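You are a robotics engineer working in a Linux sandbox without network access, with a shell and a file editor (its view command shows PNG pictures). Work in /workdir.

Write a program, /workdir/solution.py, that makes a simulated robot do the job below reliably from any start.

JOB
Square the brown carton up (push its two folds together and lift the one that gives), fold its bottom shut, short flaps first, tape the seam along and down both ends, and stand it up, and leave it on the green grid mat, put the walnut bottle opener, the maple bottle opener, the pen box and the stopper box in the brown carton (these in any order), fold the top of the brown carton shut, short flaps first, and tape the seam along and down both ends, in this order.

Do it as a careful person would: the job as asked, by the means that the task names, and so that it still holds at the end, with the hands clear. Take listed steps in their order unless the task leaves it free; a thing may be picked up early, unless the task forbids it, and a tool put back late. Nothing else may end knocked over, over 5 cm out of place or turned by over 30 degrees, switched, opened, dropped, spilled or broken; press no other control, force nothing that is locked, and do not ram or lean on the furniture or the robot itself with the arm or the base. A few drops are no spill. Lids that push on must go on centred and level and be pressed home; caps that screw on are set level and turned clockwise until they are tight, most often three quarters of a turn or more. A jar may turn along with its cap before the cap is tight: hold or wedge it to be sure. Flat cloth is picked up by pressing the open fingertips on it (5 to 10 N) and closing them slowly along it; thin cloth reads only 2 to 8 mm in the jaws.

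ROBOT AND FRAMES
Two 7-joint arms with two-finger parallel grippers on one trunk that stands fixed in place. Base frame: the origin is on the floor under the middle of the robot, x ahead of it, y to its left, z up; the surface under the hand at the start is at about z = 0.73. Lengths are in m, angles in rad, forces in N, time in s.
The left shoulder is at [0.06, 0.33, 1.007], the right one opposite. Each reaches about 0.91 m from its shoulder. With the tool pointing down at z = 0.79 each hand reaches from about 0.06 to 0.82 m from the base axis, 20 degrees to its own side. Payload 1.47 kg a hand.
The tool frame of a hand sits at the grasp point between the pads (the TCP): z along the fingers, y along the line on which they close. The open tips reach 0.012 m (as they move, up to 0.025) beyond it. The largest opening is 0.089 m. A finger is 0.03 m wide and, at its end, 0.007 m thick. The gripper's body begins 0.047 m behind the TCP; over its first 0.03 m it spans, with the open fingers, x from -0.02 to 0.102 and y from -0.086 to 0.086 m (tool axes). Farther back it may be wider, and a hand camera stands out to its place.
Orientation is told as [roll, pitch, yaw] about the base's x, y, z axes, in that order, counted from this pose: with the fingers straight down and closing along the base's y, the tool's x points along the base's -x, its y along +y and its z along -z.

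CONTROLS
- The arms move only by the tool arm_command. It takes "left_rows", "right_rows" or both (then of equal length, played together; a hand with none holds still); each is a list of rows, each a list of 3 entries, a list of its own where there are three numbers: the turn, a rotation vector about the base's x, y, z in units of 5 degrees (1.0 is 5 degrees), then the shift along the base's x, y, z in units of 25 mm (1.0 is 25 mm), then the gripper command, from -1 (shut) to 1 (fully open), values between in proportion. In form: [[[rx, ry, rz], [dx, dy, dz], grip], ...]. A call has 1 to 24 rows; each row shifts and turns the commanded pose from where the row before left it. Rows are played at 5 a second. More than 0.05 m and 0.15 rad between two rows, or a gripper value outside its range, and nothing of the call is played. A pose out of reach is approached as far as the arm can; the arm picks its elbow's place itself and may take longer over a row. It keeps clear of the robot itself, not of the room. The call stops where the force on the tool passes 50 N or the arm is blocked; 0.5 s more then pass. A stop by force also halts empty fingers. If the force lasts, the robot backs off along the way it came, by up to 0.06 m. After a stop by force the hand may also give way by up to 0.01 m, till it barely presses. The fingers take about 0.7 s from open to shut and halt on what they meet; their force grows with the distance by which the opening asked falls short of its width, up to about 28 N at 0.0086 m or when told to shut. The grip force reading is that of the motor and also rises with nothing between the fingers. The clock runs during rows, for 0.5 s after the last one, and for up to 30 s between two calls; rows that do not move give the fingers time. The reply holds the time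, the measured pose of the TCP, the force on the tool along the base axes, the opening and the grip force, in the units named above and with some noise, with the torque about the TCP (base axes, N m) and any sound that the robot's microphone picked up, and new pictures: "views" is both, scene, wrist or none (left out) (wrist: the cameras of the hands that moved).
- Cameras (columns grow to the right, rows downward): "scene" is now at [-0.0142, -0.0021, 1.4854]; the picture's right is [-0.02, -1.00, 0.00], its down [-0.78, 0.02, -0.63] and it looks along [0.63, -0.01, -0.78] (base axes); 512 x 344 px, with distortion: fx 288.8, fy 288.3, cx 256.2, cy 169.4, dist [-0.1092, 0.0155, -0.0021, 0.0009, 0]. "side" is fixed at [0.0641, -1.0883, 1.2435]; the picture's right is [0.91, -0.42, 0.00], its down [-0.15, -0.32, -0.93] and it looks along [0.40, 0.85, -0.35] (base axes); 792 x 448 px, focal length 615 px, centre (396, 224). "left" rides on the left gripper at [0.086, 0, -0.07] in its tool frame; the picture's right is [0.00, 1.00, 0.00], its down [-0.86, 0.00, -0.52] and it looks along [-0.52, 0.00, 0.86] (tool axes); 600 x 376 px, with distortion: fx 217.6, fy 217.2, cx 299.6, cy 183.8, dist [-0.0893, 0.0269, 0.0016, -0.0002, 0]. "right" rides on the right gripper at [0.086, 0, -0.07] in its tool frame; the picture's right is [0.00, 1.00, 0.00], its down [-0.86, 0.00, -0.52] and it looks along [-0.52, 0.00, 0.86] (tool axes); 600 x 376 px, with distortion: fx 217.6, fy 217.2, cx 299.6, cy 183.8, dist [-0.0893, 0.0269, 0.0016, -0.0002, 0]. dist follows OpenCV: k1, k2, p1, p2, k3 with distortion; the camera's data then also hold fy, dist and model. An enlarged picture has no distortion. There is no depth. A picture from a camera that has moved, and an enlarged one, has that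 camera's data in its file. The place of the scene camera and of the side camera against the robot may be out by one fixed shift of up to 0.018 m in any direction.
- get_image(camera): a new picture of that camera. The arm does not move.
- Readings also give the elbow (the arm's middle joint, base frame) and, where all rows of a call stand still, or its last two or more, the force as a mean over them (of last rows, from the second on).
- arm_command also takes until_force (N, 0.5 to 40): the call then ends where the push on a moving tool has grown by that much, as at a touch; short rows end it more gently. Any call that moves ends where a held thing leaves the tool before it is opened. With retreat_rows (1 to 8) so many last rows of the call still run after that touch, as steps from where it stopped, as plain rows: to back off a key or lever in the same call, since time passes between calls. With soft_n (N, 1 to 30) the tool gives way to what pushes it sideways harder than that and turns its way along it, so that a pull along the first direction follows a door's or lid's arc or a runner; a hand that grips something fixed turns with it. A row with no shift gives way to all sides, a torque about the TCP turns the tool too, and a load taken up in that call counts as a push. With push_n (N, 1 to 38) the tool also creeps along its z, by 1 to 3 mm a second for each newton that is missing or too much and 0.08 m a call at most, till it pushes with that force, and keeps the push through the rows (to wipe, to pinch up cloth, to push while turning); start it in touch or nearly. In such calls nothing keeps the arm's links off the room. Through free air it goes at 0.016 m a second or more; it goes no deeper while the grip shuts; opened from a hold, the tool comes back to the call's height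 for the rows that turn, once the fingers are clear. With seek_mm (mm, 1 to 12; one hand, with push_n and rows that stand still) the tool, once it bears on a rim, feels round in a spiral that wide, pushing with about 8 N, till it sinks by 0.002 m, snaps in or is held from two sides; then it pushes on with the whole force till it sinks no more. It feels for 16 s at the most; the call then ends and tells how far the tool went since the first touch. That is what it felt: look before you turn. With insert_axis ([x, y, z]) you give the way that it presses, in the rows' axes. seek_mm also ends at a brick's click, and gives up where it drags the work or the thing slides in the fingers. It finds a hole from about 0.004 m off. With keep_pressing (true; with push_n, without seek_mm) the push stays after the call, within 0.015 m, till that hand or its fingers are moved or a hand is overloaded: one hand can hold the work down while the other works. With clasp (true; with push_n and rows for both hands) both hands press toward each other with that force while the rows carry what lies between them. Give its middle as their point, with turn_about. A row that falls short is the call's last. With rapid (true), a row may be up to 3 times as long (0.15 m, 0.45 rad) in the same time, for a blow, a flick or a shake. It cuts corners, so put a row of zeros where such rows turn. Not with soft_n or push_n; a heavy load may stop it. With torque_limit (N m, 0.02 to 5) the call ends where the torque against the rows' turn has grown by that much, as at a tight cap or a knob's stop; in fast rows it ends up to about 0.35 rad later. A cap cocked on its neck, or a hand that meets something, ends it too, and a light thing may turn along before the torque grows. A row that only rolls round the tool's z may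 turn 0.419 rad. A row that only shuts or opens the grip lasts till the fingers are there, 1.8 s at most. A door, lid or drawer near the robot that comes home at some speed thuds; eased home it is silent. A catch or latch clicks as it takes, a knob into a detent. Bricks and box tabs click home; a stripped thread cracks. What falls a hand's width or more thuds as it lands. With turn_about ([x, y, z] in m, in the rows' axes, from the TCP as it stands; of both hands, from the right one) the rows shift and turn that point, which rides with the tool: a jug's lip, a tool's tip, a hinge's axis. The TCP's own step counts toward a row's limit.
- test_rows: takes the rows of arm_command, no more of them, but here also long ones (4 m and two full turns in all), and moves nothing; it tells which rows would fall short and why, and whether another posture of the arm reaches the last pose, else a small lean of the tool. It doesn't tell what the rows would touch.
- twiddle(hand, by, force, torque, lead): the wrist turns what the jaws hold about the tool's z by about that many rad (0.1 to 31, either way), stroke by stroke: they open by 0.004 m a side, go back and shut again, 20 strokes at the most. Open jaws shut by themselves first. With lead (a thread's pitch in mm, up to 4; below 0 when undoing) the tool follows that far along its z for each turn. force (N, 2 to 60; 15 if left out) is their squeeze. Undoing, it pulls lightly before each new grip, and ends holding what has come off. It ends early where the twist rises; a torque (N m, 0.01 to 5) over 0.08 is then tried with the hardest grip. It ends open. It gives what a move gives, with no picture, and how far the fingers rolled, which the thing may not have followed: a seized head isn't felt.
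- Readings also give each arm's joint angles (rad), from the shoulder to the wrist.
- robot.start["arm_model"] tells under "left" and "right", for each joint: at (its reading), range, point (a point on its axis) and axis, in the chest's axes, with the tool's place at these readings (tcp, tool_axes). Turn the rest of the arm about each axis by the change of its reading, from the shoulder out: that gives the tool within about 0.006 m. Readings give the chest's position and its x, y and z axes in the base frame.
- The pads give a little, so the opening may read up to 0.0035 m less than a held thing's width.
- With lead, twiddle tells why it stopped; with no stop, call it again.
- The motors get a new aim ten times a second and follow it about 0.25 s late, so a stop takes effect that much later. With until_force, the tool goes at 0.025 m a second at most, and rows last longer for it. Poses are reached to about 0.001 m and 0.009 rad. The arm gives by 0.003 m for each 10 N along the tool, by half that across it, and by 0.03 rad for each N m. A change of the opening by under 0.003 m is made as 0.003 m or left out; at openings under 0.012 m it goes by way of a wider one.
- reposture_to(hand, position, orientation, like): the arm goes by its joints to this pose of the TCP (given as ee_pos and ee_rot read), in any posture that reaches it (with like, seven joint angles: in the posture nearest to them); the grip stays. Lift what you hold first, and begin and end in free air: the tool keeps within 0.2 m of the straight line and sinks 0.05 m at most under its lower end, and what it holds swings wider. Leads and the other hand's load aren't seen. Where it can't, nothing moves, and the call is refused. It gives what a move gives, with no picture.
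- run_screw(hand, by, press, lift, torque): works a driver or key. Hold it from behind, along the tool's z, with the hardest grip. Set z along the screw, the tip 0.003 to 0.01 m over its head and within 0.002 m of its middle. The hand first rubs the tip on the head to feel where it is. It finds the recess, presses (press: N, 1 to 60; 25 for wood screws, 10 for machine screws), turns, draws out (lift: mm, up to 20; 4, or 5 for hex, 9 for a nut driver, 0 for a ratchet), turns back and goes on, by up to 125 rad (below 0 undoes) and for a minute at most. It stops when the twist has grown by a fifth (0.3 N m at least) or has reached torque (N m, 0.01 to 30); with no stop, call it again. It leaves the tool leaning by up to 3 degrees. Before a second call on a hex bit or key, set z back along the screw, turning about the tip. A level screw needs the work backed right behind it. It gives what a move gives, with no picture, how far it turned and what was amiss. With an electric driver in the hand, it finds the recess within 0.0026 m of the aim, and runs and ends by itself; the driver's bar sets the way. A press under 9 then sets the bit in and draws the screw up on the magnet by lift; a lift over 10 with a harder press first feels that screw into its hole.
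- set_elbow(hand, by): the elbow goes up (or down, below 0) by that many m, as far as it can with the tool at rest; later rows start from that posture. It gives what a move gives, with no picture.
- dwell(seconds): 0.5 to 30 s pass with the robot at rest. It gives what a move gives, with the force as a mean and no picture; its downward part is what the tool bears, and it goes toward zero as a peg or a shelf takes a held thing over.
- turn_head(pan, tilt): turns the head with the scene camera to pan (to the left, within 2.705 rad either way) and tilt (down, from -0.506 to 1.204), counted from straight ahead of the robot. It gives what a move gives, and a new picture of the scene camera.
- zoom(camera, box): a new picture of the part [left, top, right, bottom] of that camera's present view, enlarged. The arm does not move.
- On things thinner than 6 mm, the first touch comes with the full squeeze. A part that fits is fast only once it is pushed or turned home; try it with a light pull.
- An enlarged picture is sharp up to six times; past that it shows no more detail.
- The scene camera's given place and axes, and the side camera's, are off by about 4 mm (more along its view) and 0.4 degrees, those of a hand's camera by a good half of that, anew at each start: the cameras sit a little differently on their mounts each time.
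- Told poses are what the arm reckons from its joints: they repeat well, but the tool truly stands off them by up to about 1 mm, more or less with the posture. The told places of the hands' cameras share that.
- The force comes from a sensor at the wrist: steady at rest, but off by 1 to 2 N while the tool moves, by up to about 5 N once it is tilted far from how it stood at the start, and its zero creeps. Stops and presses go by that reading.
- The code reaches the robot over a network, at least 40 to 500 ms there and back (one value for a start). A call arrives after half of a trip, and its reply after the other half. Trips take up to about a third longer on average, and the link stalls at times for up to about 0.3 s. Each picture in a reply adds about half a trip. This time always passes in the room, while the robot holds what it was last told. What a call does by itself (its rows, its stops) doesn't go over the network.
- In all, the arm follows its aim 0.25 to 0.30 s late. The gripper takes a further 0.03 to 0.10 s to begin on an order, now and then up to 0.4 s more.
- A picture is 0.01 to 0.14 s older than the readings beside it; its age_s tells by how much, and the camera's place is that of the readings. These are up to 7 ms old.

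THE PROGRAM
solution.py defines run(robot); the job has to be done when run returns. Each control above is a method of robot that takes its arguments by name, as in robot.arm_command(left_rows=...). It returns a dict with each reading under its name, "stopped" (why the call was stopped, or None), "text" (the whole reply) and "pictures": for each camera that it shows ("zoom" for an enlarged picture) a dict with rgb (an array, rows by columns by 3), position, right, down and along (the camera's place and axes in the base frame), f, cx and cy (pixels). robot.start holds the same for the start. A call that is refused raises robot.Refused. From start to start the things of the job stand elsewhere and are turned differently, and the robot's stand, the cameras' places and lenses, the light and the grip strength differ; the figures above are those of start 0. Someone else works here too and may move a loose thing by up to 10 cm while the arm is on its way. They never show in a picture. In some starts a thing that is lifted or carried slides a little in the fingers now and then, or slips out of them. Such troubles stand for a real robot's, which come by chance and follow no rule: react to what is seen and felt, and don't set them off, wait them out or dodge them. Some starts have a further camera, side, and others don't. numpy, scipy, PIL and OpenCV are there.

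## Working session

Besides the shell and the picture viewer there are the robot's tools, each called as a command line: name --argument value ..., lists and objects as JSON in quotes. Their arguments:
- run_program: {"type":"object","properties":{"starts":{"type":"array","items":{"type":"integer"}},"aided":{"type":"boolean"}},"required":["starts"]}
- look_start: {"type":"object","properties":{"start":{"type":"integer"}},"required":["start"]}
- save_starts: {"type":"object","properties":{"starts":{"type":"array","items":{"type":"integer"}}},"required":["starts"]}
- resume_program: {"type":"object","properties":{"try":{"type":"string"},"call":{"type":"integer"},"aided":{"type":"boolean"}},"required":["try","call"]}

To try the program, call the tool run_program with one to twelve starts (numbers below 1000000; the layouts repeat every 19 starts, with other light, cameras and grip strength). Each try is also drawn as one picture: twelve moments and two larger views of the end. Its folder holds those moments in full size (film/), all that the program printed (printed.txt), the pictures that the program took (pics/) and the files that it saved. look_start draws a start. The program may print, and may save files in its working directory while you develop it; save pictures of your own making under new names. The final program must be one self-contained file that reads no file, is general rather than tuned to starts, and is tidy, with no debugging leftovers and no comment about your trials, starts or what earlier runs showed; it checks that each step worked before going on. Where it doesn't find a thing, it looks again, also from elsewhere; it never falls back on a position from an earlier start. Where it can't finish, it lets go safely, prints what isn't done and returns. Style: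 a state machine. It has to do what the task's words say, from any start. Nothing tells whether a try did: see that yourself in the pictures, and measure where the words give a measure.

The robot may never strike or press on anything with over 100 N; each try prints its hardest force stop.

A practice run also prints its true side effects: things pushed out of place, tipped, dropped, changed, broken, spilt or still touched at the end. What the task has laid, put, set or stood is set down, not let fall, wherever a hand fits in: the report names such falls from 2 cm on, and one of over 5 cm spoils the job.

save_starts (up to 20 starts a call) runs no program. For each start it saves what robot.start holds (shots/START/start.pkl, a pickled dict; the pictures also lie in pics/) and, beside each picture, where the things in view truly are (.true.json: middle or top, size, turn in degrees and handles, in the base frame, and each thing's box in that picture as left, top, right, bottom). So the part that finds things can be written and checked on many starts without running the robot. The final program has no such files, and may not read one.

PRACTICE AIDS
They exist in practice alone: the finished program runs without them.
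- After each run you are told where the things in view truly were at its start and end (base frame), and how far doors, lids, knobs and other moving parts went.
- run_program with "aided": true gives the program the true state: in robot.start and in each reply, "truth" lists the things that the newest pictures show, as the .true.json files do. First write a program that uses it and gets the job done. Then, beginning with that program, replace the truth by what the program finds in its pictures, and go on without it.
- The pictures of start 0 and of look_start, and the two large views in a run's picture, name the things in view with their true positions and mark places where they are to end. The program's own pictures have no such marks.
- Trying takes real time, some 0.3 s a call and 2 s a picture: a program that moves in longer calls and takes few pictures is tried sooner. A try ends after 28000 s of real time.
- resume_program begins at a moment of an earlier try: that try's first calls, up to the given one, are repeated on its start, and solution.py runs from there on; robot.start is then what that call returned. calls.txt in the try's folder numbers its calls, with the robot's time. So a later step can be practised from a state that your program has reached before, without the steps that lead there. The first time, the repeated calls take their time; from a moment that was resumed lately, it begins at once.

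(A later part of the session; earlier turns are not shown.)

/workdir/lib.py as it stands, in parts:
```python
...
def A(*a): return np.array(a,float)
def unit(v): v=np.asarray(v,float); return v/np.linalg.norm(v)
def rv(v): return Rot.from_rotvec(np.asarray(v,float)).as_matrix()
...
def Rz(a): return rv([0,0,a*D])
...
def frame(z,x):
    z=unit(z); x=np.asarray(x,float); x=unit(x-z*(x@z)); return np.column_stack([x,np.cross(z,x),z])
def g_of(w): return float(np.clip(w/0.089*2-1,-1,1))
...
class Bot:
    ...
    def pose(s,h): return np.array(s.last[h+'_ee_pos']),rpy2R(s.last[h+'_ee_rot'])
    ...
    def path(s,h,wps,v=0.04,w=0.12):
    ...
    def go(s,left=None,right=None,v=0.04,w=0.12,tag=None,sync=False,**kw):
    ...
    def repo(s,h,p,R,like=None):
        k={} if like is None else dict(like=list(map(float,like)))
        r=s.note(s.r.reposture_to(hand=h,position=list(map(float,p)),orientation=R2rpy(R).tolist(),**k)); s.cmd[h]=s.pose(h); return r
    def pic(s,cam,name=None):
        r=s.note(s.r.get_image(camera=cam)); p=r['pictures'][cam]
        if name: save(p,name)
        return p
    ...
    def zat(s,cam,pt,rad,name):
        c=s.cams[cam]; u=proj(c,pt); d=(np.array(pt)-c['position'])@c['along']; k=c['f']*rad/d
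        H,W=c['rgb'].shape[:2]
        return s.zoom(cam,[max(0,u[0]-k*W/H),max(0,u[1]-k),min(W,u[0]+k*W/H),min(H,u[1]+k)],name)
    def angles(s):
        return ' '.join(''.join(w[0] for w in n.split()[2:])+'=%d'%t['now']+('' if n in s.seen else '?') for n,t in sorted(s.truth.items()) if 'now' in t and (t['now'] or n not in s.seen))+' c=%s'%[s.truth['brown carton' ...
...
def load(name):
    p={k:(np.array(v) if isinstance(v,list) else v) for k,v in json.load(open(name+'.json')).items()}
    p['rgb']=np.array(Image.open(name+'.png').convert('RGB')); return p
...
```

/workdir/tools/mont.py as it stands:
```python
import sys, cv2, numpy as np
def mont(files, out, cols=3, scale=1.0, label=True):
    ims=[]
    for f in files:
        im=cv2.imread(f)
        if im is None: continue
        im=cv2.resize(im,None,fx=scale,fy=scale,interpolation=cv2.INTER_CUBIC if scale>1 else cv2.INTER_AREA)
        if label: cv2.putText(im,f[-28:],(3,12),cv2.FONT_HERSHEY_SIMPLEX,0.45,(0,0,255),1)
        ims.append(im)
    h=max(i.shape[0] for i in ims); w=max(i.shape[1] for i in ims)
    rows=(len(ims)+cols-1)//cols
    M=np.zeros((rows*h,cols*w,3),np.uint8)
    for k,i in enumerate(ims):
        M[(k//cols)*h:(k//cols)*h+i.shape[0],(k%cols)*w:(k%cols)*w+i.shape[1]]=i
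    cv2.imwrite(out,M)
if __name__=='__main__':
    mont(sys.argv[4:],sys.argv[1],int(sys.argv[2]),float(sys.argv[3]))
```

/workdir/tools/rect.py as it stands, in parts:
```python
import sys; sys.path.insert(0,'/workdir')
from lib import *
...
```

run_program --starts '[0]' --aided true

```text
start 0: the program ran to its end; ended at 57 s after 26 calls; force stops 2, the hardest at 55 N; side effects: none; picture: runs/005_start0/film.png
truly, at the start (base frame, m): brown carton middle [0.532, -0.108, 0.732], turned -69.0 degrees; green grid mat top [0.588, -0.16, 0.73], turned -90.0 degrees; walnut bottle opener middle [0.511, 0.105, 0.741], turned 102.0 degrees; brown carton inside top [0.493, -0.123, 0.808], turned -69.0 degrees; maple bottle opener middle [0.489, 0.262, 0.741], turned -11.0 degrees; pen box middle [0.639, 0.276, 0.743], turned 44.0 degrees; stopper box middle [0.688, 0.111, 0.749], turned 45.0 degrees; brown carton back bottom flap middle [0.506, -0.279, 0.741], turned to 0.0 degrees (shut 90.0, open 0.0); brown carton right bottom flap middle [0.522, -0.31, 0.734], turned to -0.0 degrees (shut 90.0, open 0.0); brown carton back wall middle [0.586, -0.247, 0.741], turned to 178.0 degrees (shut 90.0, open 0.0); brown carton front bottom flap middle [0.452, -0.139, 0.732], turned to 0.0 degrees (shut 90.0, open 0.0); brown carton left bottom flap middle [0.443, -0.105, 0.738], turned to 0.0 degrees (shut 90.0, open 0.0); brown carton right wall middle [0.599, -0.28, 0.734], turned to 2.0 degrees (shut 90.0, open 0.0); brown carton left wall middle [0.52, -0.075, 0.738], turned to 2.0 degrees (shut 90.0, open 0.0); brown carton back top flap middle [0.667, -0.216, 0.741], turned to 0.0 degrees (shut 90.0, open 0.0); brown carton right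 top flap middle [0.676, -0.25, 0.734], turned to -0.0 degrees (shut 90.0, open 0.0)
truly, at the end (base frame, m): brown carton middle [0.529, -0.072, 0.732], turned -68.0 degrees; green grid mat top [0.588, -0.16, 0.73], turned -90.0 degrees; walnut bottle opener middle [0.511, 0.105, 0.741], turned 102.0 degrees; brown carton inside top [0.49, -0.088, 0.809], turned -68.0 degrees; maple bottle opener middle [0.489, 0.262, 0.741], turned -11.0 degrees; pen box middle [0.639, 0.276, 0.743], turned 44.0 degrees; stopper box middle [0.688, 0.111, 0.749], turned 45.0 degrees; brown carton left wall middle [0.517, -0.04, 0.738], turned to 2.0 degrees (shut 90.0, open 0.0); brown carton left top flap middle [0.593, -0.009, 0.738], turned to 0.2 degrees (shut 90.0, open 0.0); brown carton left bottom flap middle [0.44, -0.07, 0.738], turned to 0.2 degrees (shut 90.0, open 0.0); brown carton front top flap middle [0.61, -0.041, 0.732], turned to -0.0 degrees (shut 90.0, open 0.0); brown carton front bottom flap middle [0.449, -0.104, 0.732], turned to -0.0 degrees (shut 90.0, open 0.0); brown carton right wall middle [0.598, -0.245, 0.734], turned to 2.0 degrees (shut 90.0, open 0.0); brown carton right bottom flap middle [0.521, -0.275, 0.734], turned to -0.1 degrees (shut 90.0, open 0.0); brown carton back wall middle [0.585, -0.212, 0.741], turned to 178.0 degrees (shut 90.0, open 0.0); brown carton right top flap middle [0.674, -0.214, 0.734], turned to -0.1 degrees (shut 90.0, open 0.0)
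truly, parts that move: brown carton back bottom flap turns from 90 (shut) to 0 (open) degrees: 0 at the start, 0 to 0 on the way, 0 at the end; brown carton right bottom flap turns from 90 (shut) to 0 (open) degrees: -0 at the start, -0.1 to -0 on the way, -0.1 at the end; brown carton back wall turns from 90 (shut) to 0 (open) degrees: 178 at the start, 178 to 178 on the way, 178 at the end; brown carton front bottom flap turns from 90 (shut) to 0 (open) degrees: 0 at the start, 0 to 0 on the way, -0 at the end; brown carton left bottom flap turns from 90 (shut) to 0 (open) degrees: 0 at the start, 0 to 0.2 on the way, 0.2 at the end; brown carton right wall turns from 90 (shut) to 0 (open) degrees: 2 at the start, 2 to 2 on the way, 2 at the end; brown carton left wall turns from 90 (shut) to 0 (open) degrees: 2 at the start, 2 to 2.1 on the way, 2 at the end; brown carton back top flap turns from 90 (shut) to 0 (open) degrees: 0 at the start, 0 to 0 on the way, 0 at the end
w0.0499 | r [ 0.6281 -0.3601  0.7606] F[1.9, -3.5, -0.8] w0.0499
btf=0? bw=178 fbf=0? lw=2 rw=2 c=[[0.531, -0.103, 0.733], -69.0, 1]
[27.5] a4 | l [0.4859 0.0136 0.7548] F[-1.7, 4.0, 1.0] w0.0499 | r [ 0.628  -0.36    0.7658] F[1.3, -3.4, -0.6] w0.0499
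btf=0? bw=178 fbf=0? lw=2 rw=2 c=[[0.531, -0.103, 0.735], -69.0, 2]
[29.0] a8 | l [0.4859 0.0138 0.7548] F[-2.2, 4.5, 1.7] w0.0499 | r [ 0.628  -0.3596  0.7764] F[1.7, -4.2, -0.4] w0.0499
btf=0? bw=178 fbf=0? lw=2 rw=2 c=[[0.531, -0.103, 0.738], -69.0, 3]
[31.2] a12 | l [0.4862 0.014  0.7548] F[-2.1, 4.7, 1.7] w0.0499 | r [ 0.6273 -0.3584  0.7869] F[1.9, -4.3, 0.0] w0.0499
bbf=0? btf=0? bw=178 lw=2 rw=2 c=[[0.531, -0.103, 0.741], -69.0, 5]
[33.3] a20 | l [0.4858 0.0152 0.7548] F[-2.9, 6.3, 2.2] w0.0499 | r [ 0.626  -0.3553  0.808 ] F[2.9, -6.8, 0.2] w0.0499
bbf=0? btf=0? bw=178 lw=2 rw=2 c=[[0.53, -0.101, 0.747], -69.0, 8]
   off right [ 0.0039 -0.0088  0.0037]
[35.5] a30 | l [0.4856 0.0171 0.7547] F[-4.8, 9.5, 3.7] w0.0499 | r [ 0.6236 -0.3488  0.8344] F[4.5, -11.6, 2.3] w0.0499
bbf=0? btf=0? bw=178 lw=2 rw=2 c=[[0.529, -0.098, 0.755], -69.0, 12]
   off right [ 0.006  -0.0178  0.0082]
[39.1] a45 | l [0.485  0.0217 0.7541] F[-8.2, 16.1, 6.0] w0.0504 | r [ 0.6172 -0.3356  0.87  ] F[8.9, -21.2, 6.8] w0.0504
bbf=0? btf=0? bw=178 lw=2 rw=2 c=[[0.527, -0.091, 0.766], -69.0, 18]
   off right [ 0.01   -0.0289  0.0157]
[42.0] a60 | l [0.4843 0.0279 0.7541] F[-11.8, 25.3, 8.5] w0.0504 | r [ 0.61   -0.3177  0.9013] F[13.7, -35.1, 16.2] w0.0512
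bbf=0? btf=0? bw=178 lw=2 rw=2 c=[[0.525, -0.081, 0.775], -70.0, 23]
[44.7] a75 | l [0.4836 0.032  0.7543] F[-1.5, 2.8, 1.5] w0.0499 | r [ 0.6078 -0.3109  0.9108] F[0.9, -1.7, 0.7] w0.0499 stops so far: 1, the hardest at 52 N stopped in row 6 (right hand): the force on the tool passed its limit at 52 N (the readings are from after the
bbf=0? btf=0? bw=178 lw=2 rw=2 c=[[0.523, -0.077, 0.778], -70.0, 25]
[50.3] a90 | l [0.482  0.0483 0.7538] F[-2.8, 3.3, 2.5] w0.0499 | r [ 0.5889 -0.2596  0.9307] F[1.4, -4.7, 3.2] w0.0541 stops so far: 2, the hardest at 55 N stopped in row 24 (right hand): the force on the tool passed its limit at 55 N (the readings are from after th
btf=0? bw=178 fbf=0? lw=2 rw=2 c=[[0.523, -0.048, 0.797], -67.0, 37]
[55.8] back | l [0.4829 0.0476 0.7536] F[-0.6, -0.5, 3.0] w0.0499 | r [ 0.6239 -0.3513  0.9282] F[0.0, 0.1, 0.0] w0.0499 stops so far: 2, the hardest at 55 N
bbf=0? btf=0? bw=178 lbf=0 ltf=0 lw=2 rbf=0 rtf=0 rw=2 c=[[0.529, -0.072, 0.732], -68.0, 0]
```

```bash
cd /workdir; cat > solution.py <<'E'
import sys; sys.path.insert(0,'/workdir')
from lib import *
def run(robot):
    b=Bot(robot); b.cams=robot.start['pictures']
    t=b.truth['brown carton']; c=A(*t['centre'][:2],0.73); Ry_=Rz(t['yaw']+90); ex,ey,ez=Ry_.T
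    Apt=c+0.11*ey; B=c-0.11*ey; C=B-0.15*ey
    RL=frame(-ez,ey); RR=frame(-ez,-ey)
    b.repo('left',Apt+0.04*ey+0.2*ez,RL); b.repo('right',C-0.04*ey+0.2*ez,RR)
    g=g_of(0.05)
    b.go(left=[(Apt+0.03*ey+0.04*ez,RL,g)],right=[(C-0.03*ey+0.04*ez,RR,g)])
    zl=zr=0.025
    b.go(left=[(Apt+0.03*ey+zl*ez,),(Apt+0.018*ey+zl*ez,)],right=[(C-0.03*ey+zr*ez,),(C-0.02*ey+zr*ez,)],v=0.005)
    b.go(right=[(C-0.005*ey+zr*ez,)],v=0.001,until_force=4,tag='pinch')
    b.go(right=[(b.cmd['right'][0]+0.005*ey,),(None,None,None,3)],tag='pre')
    p0=b.cmd['left'][0]
    for a in [2,4,8,12,20,30,45,60,75,90]:
        b.go(left=[(p0-0.22*(1-np.cos(a*D))*ey+0.22*np.sin(a*D)*ez,)],v=0.006,tag=f'a{a}')
        if a in(8,30,60,90): b.zat('side',c-0.075*ey+0.1*ez,0.18,f's{a}')
        print(b.angles())
        if b.last['stopped']: break
    b.go(left=[(b.pose('left')[0]+0.1*ey,)],v=0.005,tag='back')
    b.zat('side',c-0.075*ey+0.1*ez,0.18,f'sz'); print(b.angles())
E
```

```text
(no output)
```

run_program --starts '[0]' --aided true

```text
start 0: the program ran to its end; ended at 52 s after 23 calls; force stops 0; side effects: none; picture: runs/006_start0/film.png
truly, at the start (base frame, m): brown carton middle [0.532, -0.108, 0.732], turned -69.0 degrees; green grid mat top [0.588, -0.16, 0.73], turned -90.0 degrees; walnut bottle opener middle [0.511, 0.105, 0.741], turned 102.0 degrees; brown carton inside top [0.493, -0.123, 0.808], turned -69.0 degrees; maple bottle opener middle [0.489, 0.262, 0.741], turned -11.0 degrees; pen box middle [0.639, 0.276, 0.743], turned 44.0 degrees; stopper box middle [0.688, 0.111, 0.749], turned 45.0 degrees; brown carton back bottom flap middle [0.506, -0.279, 0.741], turned to 0.0 degrees (shut 90.0, open 0.0); brown carton right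 bottom flap middle [0.522, -0.31, 0.734], turned to -0.0 degrees (shut 90.0, open 0.0); brown carton back wall middle [0.586, -0.247, 0.741], turned to 178.0 degrees (shut 90.0, open 0.0); brown carton front bottom flap middle [0.452, -0.139, 0.732], turned to 0.0 degrees (shut 90.0, open 0.0); brown carton left bottom flap middle [0.443, -0.105, 0.738], turned to 0.0 degrees (shut 90.0, open 0.0); brown carton right wall middle [0.599, -0.28, 0.734], turned to 2.0 degrees (shut 90.0, open 0.0); brown carton left wall middle [0.52, -0.075, 0.738], turned to 2.0 degrees (shut 90.0, open 0.0); brown carton back top flap middle [0.667, -0.216, 0.741], turned to 0.0 degrees (shut 90.0, open 0.0); brown carton right top flap middle [0.676, -0.25, 0.734], turned to -0.0 degrees (shut 90.0, open 0.0)
truly, at the end (base frame, m): brown carton middle [0.524, -0.092, 0.732], turned -69.0 degrees; green grid mat top [0.588, -0.16, 0.73], turned -90.0 degrees; walnut bottle opener middle [0.511, 0.105, 0.741], turned 102.0 degrees; brown carton inside top [0.485, -0.107, 0.809], turned -69.0 degrees; maple bottle opener middle [0.489, 0.262, 0.741], turned -11.0 degrees; pen box middle [0.639, 0.276, 0.743], turned 44.0 degrees; stopper box middle [0.688, 0.111, 0.749], turned 45.0 degrees; brown carton right wall middle [0.587, -0.255, 0.772], turned to 31.7 degrees (shut 90.0, open 0.0); brown carton right top flap middle [0.664, -0.225, 0.772], turned to 0.1 degrees (shut 90.0, open 0.0); brown carton right bottom flap middle [0.51, -0.284, 0.772], turned to 0.4 degrees (shut 90.0, open 0.0); brown carton back wall middle [0.57, -0.211, 0.815], turned to 148.3 degrees (shut 90.0, open 0.0); red tape gun middle [0.721, -0.486, 0.759], turned 3.0 degrees; brown carton back top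 flap middle [0.651, -0.18, 0.815], turned to 0.0 degrees (shut 90.0, open 0.0); brown carton back bottom flap middle [0.49, -0.242, 0.815], turned to 0.0 degrees (shut 90.0, open 0.0); brown carton left wall middle [0.507, -0.048, 0.775], turned to 31.7 degrees (shut 90.0, open 0.0); brown carton left bottom flap middle [0.43, -0.077, 0.775], turned to 0.2 degrees (shut 90.0, open 0.0)
truly, parts that move: brown carton back bottom flap turns from 90 (shut) to 0 (open) degrees: 0 at the start, 0 to 0 on the way, 0 at the end; brown carton right bottom flap turns from 90 (shut) to 0 (open) degrees: -0 at the start, -0 to 0.4 on the way, 0.4 at the end; brown carton back wall turns from 90 (shut) to 0 (open) degrees: 178 at the start, 92.6 to 178 on the way, 148.3 at the end; brown carton front bottom flap turns from 90 (shut) to 0 (open) degrees: 0 at the start, 0 to 0 on the way, 0 at the end; brown carton left bottom flap turns from 90 (shut) to 0 (open) degrees: 0 at the start, 0 to 0.2 on the way, 0.2 at the end; brown carton right wall turns from 90 (shut) to 0 (open) degrees: 2 at the start, 2 to 87.4 on the way, 31.7 at the end; brown carton left wall turns from 90 (shut) to 0 (open) degrees: 2 at the start, 2 to 87.4 on the way, 31.7 at the end; brown carton back top flap turns from 90 (shut) to 0 (open) degrees: 0 at the start, 0 to 0 on the way, 0 at the end
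756 ] F[1.9, -4.5, 0.5] w0.0499
[22.1] a2 | l [0.4847 0.0146 0.7614] F[-1.5, 3.9, -0.6] w0.0499 | r [ 0.6267 -0.3594  0.7552] F[1.6, -3.5, -1.0] w0.0499
btf=0? bw=178 ftf=0? lw=2 rw=2 c=[[0.53, -0.102, 0.736], -69.0, 1]
[23.3] a4 | l [0.485  0.0142 0.7687] F[-2.1, 4.6, -0.6] w0.0499 | r [ 0.6268 -0.3599  0.7553] F[2.0, -4.1, -0.5] w0.0499
bw=178 fbf=0? ftf=0? lw=2 rw=2 c=[[0.531, -0.102, 0.741], -69.0, 2]
[24.8] a8 | l [0.4852 0.0134 0.7846] F[-2.2, 4.7, -0.4] w0.0499 | r [ 0.6267 -0.3598  0.7551] F[2.1, -4.4, -0.6] w0.0499
bw=178 fbf=0? ftf=0? lw=2 rw=2 c=[[0.531, -0.103, 0.752], -69.0, 5]
[27.0] a12 | l [0.4855 0.0113 0.7987] F[-2.3, 5.6, 0.2] w0.0499 | r [ 0.6269 -0.3609  0.7553] F[2.3, -5.1, -1.2] w0.0499
bw=178 fbf=0? ftf=0? lw=2 rw=2 c=[[0.531, -0.104, 0.762], -69.0, 7]
   off left [-0.0017  0.0059 -0.0014]
[29.1] a20 | l [0.4892 0.005  0.8288] F[-3.4, 8.7, 0.8] w0.0499 | r [ 0.6274 -0.3635  0.7549] F[3.8, -8.3, -2.2] w0.0499
bw=178 fbf=0? ftf=0? lw=2 rw=2 c=[[0.533, -0.109, 0.783], -69.0, 12]
   off left [-0.0017  0.0088 -0.0009]
[31.4] a30 | l [ 0.495  -0.0072  0.8641] F[-6.4, 14.2, 3.8] w0.0504 | r [ 0.6275 -0.3684  0.7545] F[6.1, -13.5, -4.6] w0.0499
bw=178 fbf=0? ftf=0? lw=2 rw=2 c=[[0.537, -0.119, 0.808], -70.0, 17]
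[35.0] a45 | l [ 0.5087 -0.0466  0.9129] F[-2.8, 5.5, 3.8] w0.0499 | r [ 0.6272 -0.3612  0.7551] F[2.3, -5.5, -1.6] w0.0499
bw=132 fbf=0? ftf=0? lw=47 rbf=0 rw=47 c=[[0.542, -0.131, 0.811], -69.0, 46]
[37.9] a60 | l [ 0.5253 -0.0904  0.949 ] F[-2.0, 3.6, 4.5] w0.0499 | r [ 0.6268 -0.36    0.755 ] F[1.9, -4.2, -1.5] w0.0497
bw=116 fbf=0? ftf=0? lw=63 rbf=0 rw=63 c=[[0.55, -0.152, 0.829], -69.0, 62]
[41.5] a75 | l [ 0.544  -0.1385  0.9712] F[-3.8, 8.2, 4.8] w0.0504 | r [ 0.6289 -0.3653  0.7596] F[4.2, -10.8, 3.2] w0.0499
bw=101 fbf=0? ftf=0? lw=78 rbf=0 rw=78 c=[[0.557, -0.171, 0.841], -69.0, 78]
   off left [-0.0163  0.0392  0.0007]
[43.2] a90 | l [ 0.5487 -0.1547  0.9757] F[-3.3, 6.5, 8.2] w0.0504 | r [ 0.6288 -0.3651  0.7606] F[2.8, -10.4, 4.7] w0.0499 left hand out of reach, approached as far as the arm can: row 4 (row 4: the arm is stretched; short by 0.007 m
bw=92 fbf=0? ftf=0? lw=87 rbf=0 rtf=0 rw=87 c=[[0.556, -0.171, 0.843], -69.0, 87]
   off left [-0.0164  0.0385 -0.006 ]
   off left [-0.0162  0.0389 -0.0059]
[51.5] back | l [ 0.4967 -0.0224  0.9698] F[-0.2, 0.5, 0.1] w0.0499 | r [ 0.627  -0.3565  0.7555] F[0.1, 0.0, -0.1] w0.0499
bw=148 fbf=0? ftf=0? lbf=0 ltf=0? lw=31 rbf=0 rtf=0 rw=31 c=[[0.524, -0.092, 0.732], -69.0, 0]
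```

```bash
cd /workdir; R=$(ls -d runs/* | tail -1); head -12 $R/printed.txt; python3 tools/mont.py tmp/m1.png 3 0.7 $R/s8.png $R/s30.png $R/s60.png $R/s90.png $R/sz.png
```

```text
[19.1] pinch | l [0.485  0.0125 0.7552] F[-0.7, 1.2, 0.3] w0.0499 | r [ 0.6281 -0.3614  0.756 ] F[0.7, -0.9, -0.3] w0.0499 stopped in row 13 (right hand): touch's line, as far along as 
[20.8] pre | l [0.4848 0.0138 0.7552] F[-1.7, 3.5, 1.0] w0.0499 | r [ 0.6273 -0.3598  0.756 ] F[1.9, -4.5, 0.5] w0.0499
[22.1] a2 | l [0.4847 0.0146 0.7614] F[-1.5, 3.9, -0.6] w0.0499 | r [ 0.6267 -0.3594  0.7552] F[1.6, -3.5, -1.0] w0.0499
btf=0? bw=178 ftf=0? lw=2 rw=2 c=[[0.53, -0.102, 0.736], -69.0, 1]
[23.3] a4 | l [0.485  0.0142 0.7687] F[-2.1, 4.6, -0.6] w0.0499 | r [ 0.6268 -0.3599  0.7553] F[2.0, -4.1, -0.5] w0.0499
bw=178 fbf=0? ftf=0? lw=2 rw=2 c=[[0.531, -0.102, 0.741], -69.0, 2]
[24.8] a8 | l [0.4852 0.0134 0.7846] F[-2.2, 4.7, -0.4] w0.0499 | r [ 0.6267 -0.3598  0.7551] F[2.1, -4.4, -0.6] w0.0499
bw=178 fbf=0? ftf=0? lw=2 rw=2 c=[[0.531, -0.103, 0.752], -69.0, 5]
[27.0] a12 | l [0.4855 0.0113 0.7987] F[-2.3, 5.6, 0.2] w0.0499 | r [ 0.6269 -0.3609  0.7553] F[2.3, -5.1, -1.2] w0.0499
bw=178 fbf=0? ftf=0? lw=2 rw=2 c=[[0.531, -0.104, 0.762], -69.0, 7]
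   off left [-0.0017  0.0059 -0.0014]
[29.1] a20 | l [0.4892 0.005  0.8288] F[-3.4, 8.7, 0.8] w0.0499 | r [ 0.6274 -0.3635  0.7549] F[3.8, -8.3, -2.2] w0.0499
```

View /workdir/tmp/m1.png

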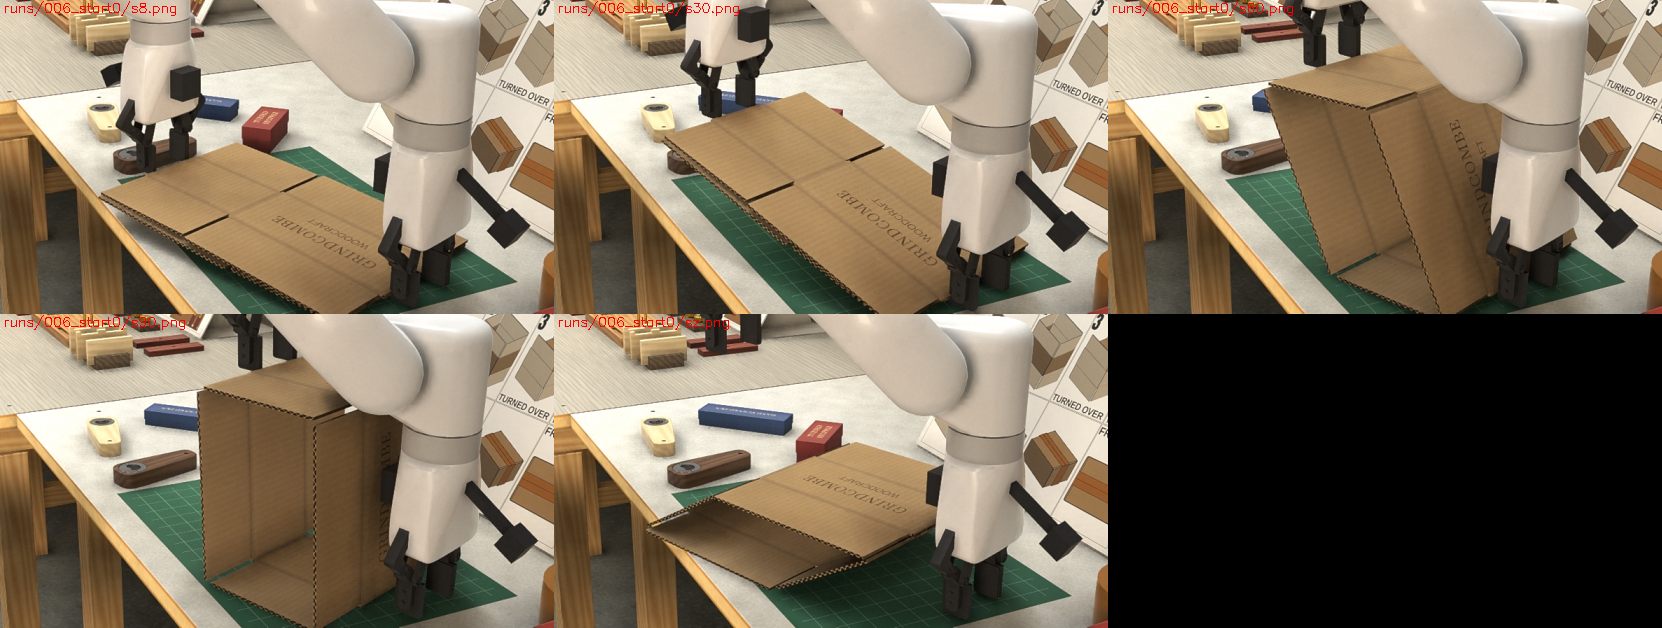

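```bash
cd /workdir
cat > tools/kin.py <<'E'
import sys; sys.path.insert(0,'/workdir')
from lib import *
import pickle
from scipy.optimize import least_squares
M=pickle.load(open('/workdir/shots/0/start.pkl','rb'))['arm_model']
CH=A(0,0,1.007)
def fk(h,q,full=False):
    m=M[h]; R=np.eye(3); t=np.zeros(3); pts=[]; axs=[]
    for i in range(7):
        a=unit(m['axis'][i]); p=np.array(m['point'][i])
        pts.append(R@p+t+CH); axs.append(R@a)
        Ri=rv(a*(q[i]-m['at'][i])); t=R@(p-Ri@p)+t; R=R@Ri
    P=R@np.array(m['tcp'])+t+CH; RR=R@np.array(m['tool_axes']).T
    return (P,RR,np.array(pts),np.array(axs)) if full else (P,RR)
def lim(h): return np.array(M[h]['range']).T
def jac(h,q):
    P,R,pts,axs=fk(h,q,True); return P,R,np.vstack([np.cross(axs,P-pts).T,axs.T])
def ik(h,p,R,q0,it=100):
    q=np.array(q0,float); lo,hi=lim(h)
    for _ in range(it):
        P,Rc,J=jac(h,q); e=np.r_[p-P,Rot.from_matrix(R@Rc.T).as_rotvec()*0.3]; J[3:]*=0.3
        if np.linalg.norm(e)<1e-4: return q
        dq=J.T@np.linalg.solve(J@J.T+1e-4*np.eye(6),e); dq*=min(1,0.3/np.abs(dq).max()); q=np.clip(q+dq,lo,hi)
    return None
def sols(h,p,R,n=40,seed=0):
    rng=np.random.default_rng(seed); lo,hi=lim(h); out=[]
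    for _ in range(n):
        q=ik(h,p,R,rng.uniform(lo,hi))
        if q is not None: out.append(q)
    return out
if __name__=='__main__':
    for h in('left','right'):
        P,R,pts,axs=fk(h,np.zeros(7),True); print(h,P,R,pts,axs,sep='\n')
    print(fk('right',[-1.899, 0.911, 1.92, 2.225, -0.855, 1.408, -1.011]))
    for q in sols('right',A(0.55,-0.15,1.02),frame(A(1,0,0),A(0,0,-1))):
        P,R,pts,axs=fk('right',q,True); print(np.round(q,2),pts[3],pts[5])
E
python3 tools/kin.py
```

```text
left
[-0.041   0.3299  1.8892]
[[-1.     -0.0001  0.0001]
 [ 0.0001 -1.     -0.    ]
 [ 0.0001 -0.      1.    ]]
[[ 0.06    0.33    1.007 ]
 [ 0.06    0.33    1.007 ]
 [ 0.06    0.33    1.3   ]
 [ 0.1125  0.33    1.3   ]
 [ 0.0351  0.33    1.6425]
 [ 0.0351  0.33    1.6425]
 [-0.041   0.33    1.7394]]
[[ 0.      0.     -1.    ]
 [-0.0001  1.      0.    ]
 [ 0.     -0.     -1.    ]
 [-0.      1.      0.    ]
 [ 0.     -0.     -1.    ]
 [-0.0001  1.      0.0001]
 [-0.0001  0.     -1.    ]]
right
[-0.0409 -0.3301  1.8894]
[[-1.      0.0001 -0.    ]
 [-0.0001 -1.      0.    ]
 [-0.      0.      1.    ]]
[[ 0.06   -0.33    1.007 ]
 [ 0.06   -0.33    1.007 ]
 [ 0.06   -0.33    1.3   ]
 [ 0.1125 -0.33    1.3   ]
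 [ 0.0351 -0.33    1.6425]
 [ 0.0351 -0.33    1.6425]
 [-0.0409 -0.3301  1.7396]]
[[ 0.      0.      1.    ]
 [-0.0001  1.      0.    ]
 [-0.      0.      1.    ]
 [-0.0001  1.      0.    ]
 [-0.     -0.      1.    ]
 [-0.0002  1.     -0.    ]
 [-0.      0.      1.    ]]
(array([ 0.4499, -0.4499,  0.9503]), array([[ 0.1715,  0.9852,  0.0048],
       [ 0.9852, -0.1715, -0.0022],
       [-0.0014,  0.0051, -1.    ]]))
[ 2.02 -1.49 -1.51  2.72 -3.05  1.59 -1.52] [ 0.2341 -0.5701  1.033 ] [ 0.3032 -0.2259  1.0235]
[-1.25  0.69  1.82  2.67 -2.64  1.36 -0.89] [ 0.1648 -0.4815  1.2409] [ 0.3031 -0.2091  1.0678]
[-1.45  0.38  2.02  2.64 -2.54  1.19 -0.65] [ 0.1177 -0.4104  1.2878] [ 0.3032 -0.1962  1.0803]
[ 1.32 -0.22 -0.76  2.62 -2.49  1.09 -0.52] [ 0.0888 -0.3636  1.3014] [ 0.3032 -0.1875  1.0861]
[ 3.05  0.18 -2.51  2.59 -2.46  0.93 -0.33] [ 0.0511 -0.2982  1.3029] [ 0.3032 -0.1746  1.0919]
[-1.11  1.78  1.58  2.72  3.05  1.59 -1.76] [ 0.2341 -0.5639  0.9468] [ 0.3032 -0.2246  1.0055]
[ 1.06 -0.18 -0.5   2.61 -2.48  1.05 -0.47] [ 0.0792 -0.3474  1.3036] [ 0.3032 -0.1844  1.0877]
[ 1.81  2.06 -1.88  2.66 -0.53 -0.93 -0.83] [ 0.0451 -0.0594  0.8838] [ 0.3032 -0.2061  1.0713]
[-1.11  1.78  1.58  2.72  3.05  1.59 -1.76] [ 0.2341 -0.5639  0.9467] [ 0.3032 -0.2246  1.0055]
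[ 2.03 -1.78 -1.57  2.72  3.05  1.59 -1.76] [ 0.2341 -0.5639  0.9469] [ 0.3032 -0.2246  1.0055]
[-1.12  1.49  1.63  2.72 -3.05  1.59 -1.52] [ 0.2341 -0.5701  1.0329] [ 0.3032 -0.2259  1.0235]
[ 0.82  0.38 -0.16  2.55  0.68 -1.36  3.05] [ 0.1726 -0.222   1.2605] [ 0.3032 -0.1428  0.9443]
[-1.84 -0.45  2.47  2.57  0.69 -1.24 -3.05] [ 0.1361 -0.1794  1.2523] [ 0.3032 -0.1566  0.9442]
[-0.47 -0.27  1.    2.58 -2.45  0.86 -0.24] [ 0.0346 -0.2676  1.297 ] [ 0.3031 -0.1678  1.0939]
[-2.68  0.15 -3.05  2.6  -2.47  0.99 -0.4 ] [ 0.0648 -0.3226  1.3046] [ 0.3032 -0.1795  1.09  ]
[ 2.29  0.64 -1.79  2.52 -2.49  0.62  0.12] [-0.0116 -0.1709  1.2482] [ 0.3032 -0.1412  1.0955]
```

```bash
cd /workdir; cat > solution.py <<'E'
import sys; sys.path.insert(0,'/workdir')
from lib import *
def run(robot):
    b=Bot(robot); b.cams=robot.start['pictures']
    G=Rz(3); g0=A(0.721,-0.486,0.759)
    be=50*D
    Rt=frame(A(np.sin(be),0,-np.cos(be)),A(0,0,1)); pt=A(-0.055,-0.017,0.005)   # tool in gun frame
    p=g0+G@pt; R=G@Rt
    b.repo('right',p+A(0,0,0.12),R,like=[0,0.3,0,1.8,0,0.3,0]); print(b.last['right_joint angles'])
    b.go(right=[(p+A(0,0,0.04),R,g_of(0.05)),(p,)],v=0.015,tag='at')
    b.go(right=[(None,None,-1)],tag='grip'); print(b.last['right_ft_torque'],b.last['right_gripper_force'])
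    b.pic('right','w0')
    b.go(right=[(p+A(0,0,0.08),),(None,None,None,4)],v=0.015,tag='lift');print(b.last['right_ft_torque'],b.truth.get('red tape gun'))
    b.pic('right','w1')
    b.zat('side',p+A(0.05,0,0.08),0.12,'s1')
    print(b.truth.get('red tape gun'))
    # nose down
    roller=A(0.141,-0.051,0)
    def gun(P,s,tilt):
        ez=A(0,0,1); Gm=np.column_stack([-ez,-s,np.cross(ez,s)]); Gm=rv(np.cross(ez,s)*tilt*D)@Gm
        return P+Gm@(pt-roller),Gm@Rt
    s=A(-1,0,0); P=A(0.62,-0.45,0.742)
    b.go(right=[(p+A(-0.05,0,0.25),)],tag='up')
    b.go(right=[gun(P+A(0,0,0.06),s,30),(None,None,None,4)],tag='nose');print(b.last['right_joint angles'],b.last['right_ft_torque'])
    b.pic('right','w2'); print(b.truth.get('red tape gun'))
    b.zat('side',P+A(0,0,0.15),0.2,'s2')
    b.go(right=[gun(P+A(0,0,0.015),s,30)],v=0.02)
    b.go(right=[gun(P+A(0,0,-0.01),s,30)],v=0.002,until_force=4,tag='touch')
    dz=b.pose('right')[0]-gun(P,s,30)[0]; print(dz)
    P=P+A(0,0,dz[2]-0.002)
    b.go(right=[gun(P,s,30),(None,None,None,3)],tag='press')
    b.zat('side',P+A(-0.04,0,0.02),0.06,'s3')
    for i in range(1,9):
        b.go(right=[gun(P+s*0.015*i,s,30)],v=0.005,tag=f'pull{i}'); print(b.last['right_ft_torque'])
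        if i in(2,8): b.zat('side',P+A(-0.04,0,0.02),0.06,f's4_{i}')
    b.pic('right','w3'); print(b.truth.get('red tape gun')); print(list(b.truth))
E
```

```text
(no output)
```

run_program --starts '[0]' --aided true

```text
start 0: the program ran to its end; ended at 44 s after 26 calls; force stops 0; side effects: tape gun is still touched; picture: runs/007_start0/film.png
truly, at the start (base frame, m): brown carton middle [0.532, -0.108, 0.732], turned -69.0 degrees; green grid mat top [0.588, -0.16, 0.73], turned -90.0 degrees; walnut bottle opener middle [0.511, 0.105, 0.741], turned 102.0 degrees; brown carton inside top [0.493, -0.123, 0.808], turned -69.0 degrees; maple bottle opener middle [0.489, 0.262, 0.741], turned -11.0 degrees; pen box middle [0.639, 0.276, 0.743], turned 44.0 degrees; stopper box middle [0.688, 0.111, 0.749], turned 45.0 degrees; brown carton back bottom flap middle [0.506, -0.279, 0.741], turned to 0.0 degrees (shut 90.0, open 0.0); brown carton right bottom flap middle [0.522, -0.31, 0.734], turned to -0.0 degrees (shut 90.0, open 0.0); brown carton back wall middle [0.586, -0.247, 0.741], turned to 178.0 degrees (shut 90.0, open 0.0); brown carton front bottom flap middle [0.452, -0.139, 0.732], turned to 0.0 degrees (shut 90.0, open 0.0); brown carton left bottom flap middle [0.443, -0.105, 0.738], turned to 0.0 degrees (shut 90.0, open 0.0); brown carton right wall middle [0.599, -0.28, 0.734], turned to 2.0 degrees (shut 90.0, open 0.0); brown carton left wall middle [0.52, -0.075, 0.738], turned to 2.0 degrees (shut 90.0, open 0.0); brown carton back top flap middle [0.667, -0.216, 0.741], turned to 0.0 degrees (shut 90.0, open 0.0); brown carton right top flap middle [0.676, -0.25, 0.734], turned to -0.0 degrees (shut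 90.0, open 0.0)
truly, at the end (base frame, m): brown carton middle [0.532, -0.108, 0.732], turned -69.0 degrees; green grid mat top [0.588, -0.16, 0.73], turned -90.0 degrees; walnut bottle opener middle [0.511, 0.105, 0.741], turned 102.0 degrees; brown carton inside top [0.493, -0.123, 0.808], turned -69.0 degrees; maple bottle opener middle [0.489, 0.262, 0.741], turned -11.0 degrees; pen box middle [0.639, 0.276, 0.743], turned 44.0 degrees; stopper box middle [0.688, 0.111, 0.749], turned 45.0 degrees; red tape gun middle [0.475, -0.451, 0.889], turned -1.0 degrees; brown carton right bottom flap middle [0.522, -0.31, 0.734], turned to -0.0 degrees (shut 90.0, open 0.0); brown carton back bottom flap middle [0.506, -0.279, 0.741], turned to 0.0 degrees (shut 90.0, open 0.0); brown carton right wall middle [0.599, -0.28, 0.734], turned to 2.0 degrees (shut 90.0, open 0.0); brown carton back wall middle [0.586, -0.247, 0.741], turned to 178.0 degrees (shut 90.0, open 0.0); brown carton right top flap middle [0.676, -0.25, 0.734], turned to -0.0 degrees (shut 90.0, open 0.0); brown carton front bottom flap middle [0.452, -0.139, 0.732], turned to 0.0 degrees (shut 90.0, open 0.0); brown carton left wall middle [0.52, -0.075, 0.738], turned to 2.0 degrees (shut 90.0, open 0.0); brown carton back top flap middle [0.667, -0.216, 0.741], turned to 0.0 degrees (shut 90.0, open 0.0)
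truly, parts that move: brown carton back bottom flap turns from 90 (shut) to 0 (open) degrees: 0 at the start, 0 to 0 on the way, 0 at the end; brown carton right bottom flap turns from 90 (shut) to 0 (open) degrees: -0 at the start, -0 to -0 on the way, -0 at the end; brown carton back wall turns from 90 (shut) to 0 (open) degrees: 178 at the start, 178 to 178 on the way, 178 at the end; brown carton front bottom flap turns from 90 (shut) to 0 (open) degrees: 0 at the start, 0 to 0 on the way, 0 at the end; brown carton left bottom flap turns from 90 (shut) to 0 (open) degrees: 0 at the start, 0 to 0 on the way, 0 at the end; brown carton right wall turns from 90 (shut) to 0 (open) degrees: 2 at the start, 2 to 2 on the way, 2 at the end; brown carton left wall turns from 90 (shut) to 0 (open) degrees: 2 at the start, 2 to 2 on the way, 2 at the end; brown carton back top flap turns from 90 (shut) to 0 (open) degrees: 0 at the start, 0 to 0 on the way, 0 at the end
1] F[0.7, -0.6, -3.7] w0.0221
[21.7] nose | l [0.4364 0.1541 1.0307] F[-0.4, 0.5, 0.1] w0.0889 | r [ 0.5507 -0.4546  0.9883] F[0.4, 0.0, -4.0] w0.0221
[-1.89, 0.794, 1.58, 2.086, 0.052, 0.887, 0.967] [-0.04, 0.3, 0.02]
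{'name': 'red tape gun', 'centre': [0.594, -0.449, 0.949], 'size': [0.307, 0.125, 0.058], 'yaw': -1.0, 'tilt': 90, 'foot_top_z': [0.785, 1.114], 'handles': [[0.532, -0.448, 1.021]]}
[27.5] touch | l [0.4364 0.1542 1.0307] F[-0.5, 0.4, 0.1] w0.0889 | r [ 0.5512 -0.454   0.9283] F[-0.5, 0.4, -1.4] w0.0221 stopped in row 10 (right hand): touch's line, as far along as 
[-0.0002  0.001  -0.0004]
[29.2] press | l [0.4364 0.1542 1.0307] F[-0.5, 0.4, 0.2] w0.0889 | r [ 0.5515 -0.4554  0.9284] F[0.4, 0.8, 2.7] w0.0221
[31.5] pull1 | l [0.4364 0.1542 1.0307] F[-0.5, 0.5, 0.2] w0.0889 | r [ 0.5368 -0.4558  0.9281] F[1.1, 0.1, 2.8] w0.0221
[0.07, -0.33, -0.02]
[33.0] pull2 | l [0.4364 0.1542 1.0307] F[-0.6, 0.5, -0.1] w0.0889 | r [ 0.522  -0.456   0.9279] F[1.1, 0.1, 3.0] w0.0221
[0.07, -0.37, -0.01]
[35.2] pull3 | l [0.4364 0.1542 1.0307] F[-0.3, 0.5, 0.1] w0.0889 | r [ 0.5066 -0.456   0.9279] F[1.1, 0.2, 3.1] w0.0221
[0.06, -0.37, -0.01]
[36.7] pull4 | l [0.4364 0.1542 1.0307] F[-0.4, 0.3, 0.1] w0.0889 | r [ 0.4918 -0.4561  0.9279] F[1.1, 0.0, 2.9] w0.0221
[0.07, -0.37, -0.01]
[38.2] pull5 | l [0.4364 0.1542 1.0307] F[-0.5, 0.4, 0.1] w0.0889 | r [ 0.4767 -0.4553  0.9278] F[1.2, 0.0, 3.5] w0.0221
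[0.0, -0.32, -0.02]
[39.7] pull6 | l [0.4364 0.1542 1.0307] F[-0.4, 0.5, 0.1] w0.0889 | r [ 0.4619 -0.4554  0.9279] F[1.2, -0.2, 3.2] w0.0221
[0.05, -0.33, 0.0]
[41.1] pull7 | l [0.4364 0.1542 1.0307] F[-0.4, 0.4, -0.1] w0.0889 | r [ 0.4463 -0.455   0.9278] F[1.0, 0.2, 3.5] w0.0221
[0.02, -0.31, 0.0]
[42.6] pull8 | l [0.4364 0.1542 1.0307] F[-0.4, 0.4, 0.1] w0.0889 | r [ 0.4317 -0.4558  0.9277] F[1.3, -0.1, 3.0] w0.0221
[0.06, -0.35, 0.0]
{'name': 'red tape gun', 'centre': [0.475, -0.451, 0.889], 'size': [0.307, 0.125, 0.058], 'yaw': -1.0, 'tilt': 89, 'foot_top_z': [0.725, 1.053], 'handles': [[0.412, -0.449, 0.961]]}
['brown carton', 'green grid mat', 'walnut bottle opener', 'brown carton inside', 'maple bottle opener', 'pen box', 'stopper box', 'brown carton back bottom flap', 'brown carton right bottom flap', 'brown carton back wall', 'brown carton front bottom flap', 'brown carton left bottom flap', 'brown carton right wall', 'brown carton left wall', 'brown carton back top flap', 'brown carton right top flap', 'red tape gun', 'brown carton left top flap']
```

```bash
cd /workdir; R=$(ls -d runs/* | tail -1); head -22 $R/printed.txt; python3 tools/mont.py tmp/m1.png 3 0.8 $R/w?.png $R/s?.png $R/s4_?.png
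```

```text
[-1.035, 0.564, 0.606, 2.145, -0.742, -0.281, 0.119]
[6.9] at | l [0.4363 0.1542 1.0307] F[0.0, 0.5, -0.3] w0.0889 | r [ 0.6674 -0.5053  0.765 ] F[-0.8, -1.1, 3.3] w0.0499
[8.4] grip | l [0.4364 0.1543 1.0307] F[-0.1, 0.5, -0.3] w0.0889 | r [ 0.6667 -0.5054  0.7648] F[0.4, -0.5, 3.8] w0.0221
[-0.02, 0.39, 0.03] 28.2
[11.9] lift | l [0.4365 0.1541 1.0306] F[-0.1, 0.5, -0.3] w0.0889 | r [ 0.6667 -0.5055  0.843 ] F[0.5, -0.4, -3.3] w0.0221
[-0.1, 0.53, 0.06] {'name': 'red tape gun', 'centre': [0.721, -0.485, 0.838], 'size': [0.307, 0.125, 0.058], 'yaw': 3.0, 'tilt': 1, 'foot_top_z': [0.807, 0.869], 'handles': [[0.628, -0.507, 0.837]]}
{'name': 'red tape gun', 'centre': [0.721, -0.485, 0.838], 'size': [0.307, 0.125, 0.058], 'yaw': 3.0, 'tilt': 1, 'foot_top_z': [0.807, 0.869], 'handles': [[0.628, -0.507, 0.837]]}
[16.0] up | l [0.4365 0.1542 1.0306] F[-0.4, 0.6, -0.2] w0.0889 | r [ 0.617  -0.5045  1.0131] F[0.7, -0.6, -3.7] w0.0221
[21.7] nose | l [0.4364 0.1541 1.0307] F[-0.4, 0.5, 0.1] w0.0889 | r [ 0.5507 -0.4546  0.9883] F[0.4, 0.0, -4.0] w0.0221
[-1.89, 0.794, 1.58, 2.086, 0.052, 0.887, 0.967] [-0.04, 0.3, 0.02]
{'name': 'red tape gun', 'centre': [0.594, -0.449, 0.949], 'size': [0.307, 0.125, 0.058], 'yaw': -1.0, 'tilt': 90, 'foot_top_z': [0.785, 1.114], 'handles': [[0.532, -0.448, 1.021]]}
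[27.5] touch | l [0.4364 0.1542 1.0307] F[-0.5, 0.4, 0.1] w0.0889 | r [ 0.5512 -0.454   0.9283] F[-0.5, 0.4, -1.4] w0.0221 stopped in row 10 (right hand): touch's line, as far along as 
[-0.0002  0.001  -0.0004]
[29.2] press | l [0.4364 0.1542 1.0307] F[-0.5, 0.4, 0.2] w0.0889 | r [ 0.5515 -0.4554  0.9284] F[0.4, 0.8, 2.7] w0.0221
[31.5] pull1 | l [0.4364 0.1542 1.0307] F[-0.5, 0.5, 0.2] w0.0889 | r [ 0.5368 -0.4558  0.9281] F[1.1, 0.1, 2.8] w0.0221
[0.07, -0.33, -0.02]
[33.0] pull2 | l [0.4364 0.1542 1.0307] F[-0.6, 0.5, -0.1] w0.0889 | r [ 0.522  -0.456   0.9279] F[1.1, 0.1, 3.0] w0.0221
[0.07, -0.37, -0.01]
[35.2] pull3 | l [0.4364 0.1542 1.0307] F[-0.3, 0.5, 0.1] w0.0889 | r [ 0.5066 -0.456   0.9279] F[1.1, 0.2, 3.1] w0.0221
[0.06, -0.37, -0.01]
[36.7] pull4 | l [0.4364 0.1542 1.0307] F[-0.4, 0.3, 0.1] w0.0889 | r [ 0.4918 -0.4561  0.9279] F[1.1, 0.0, 2.9] w0.0221
[0.07, -0.37, -0.01]
```

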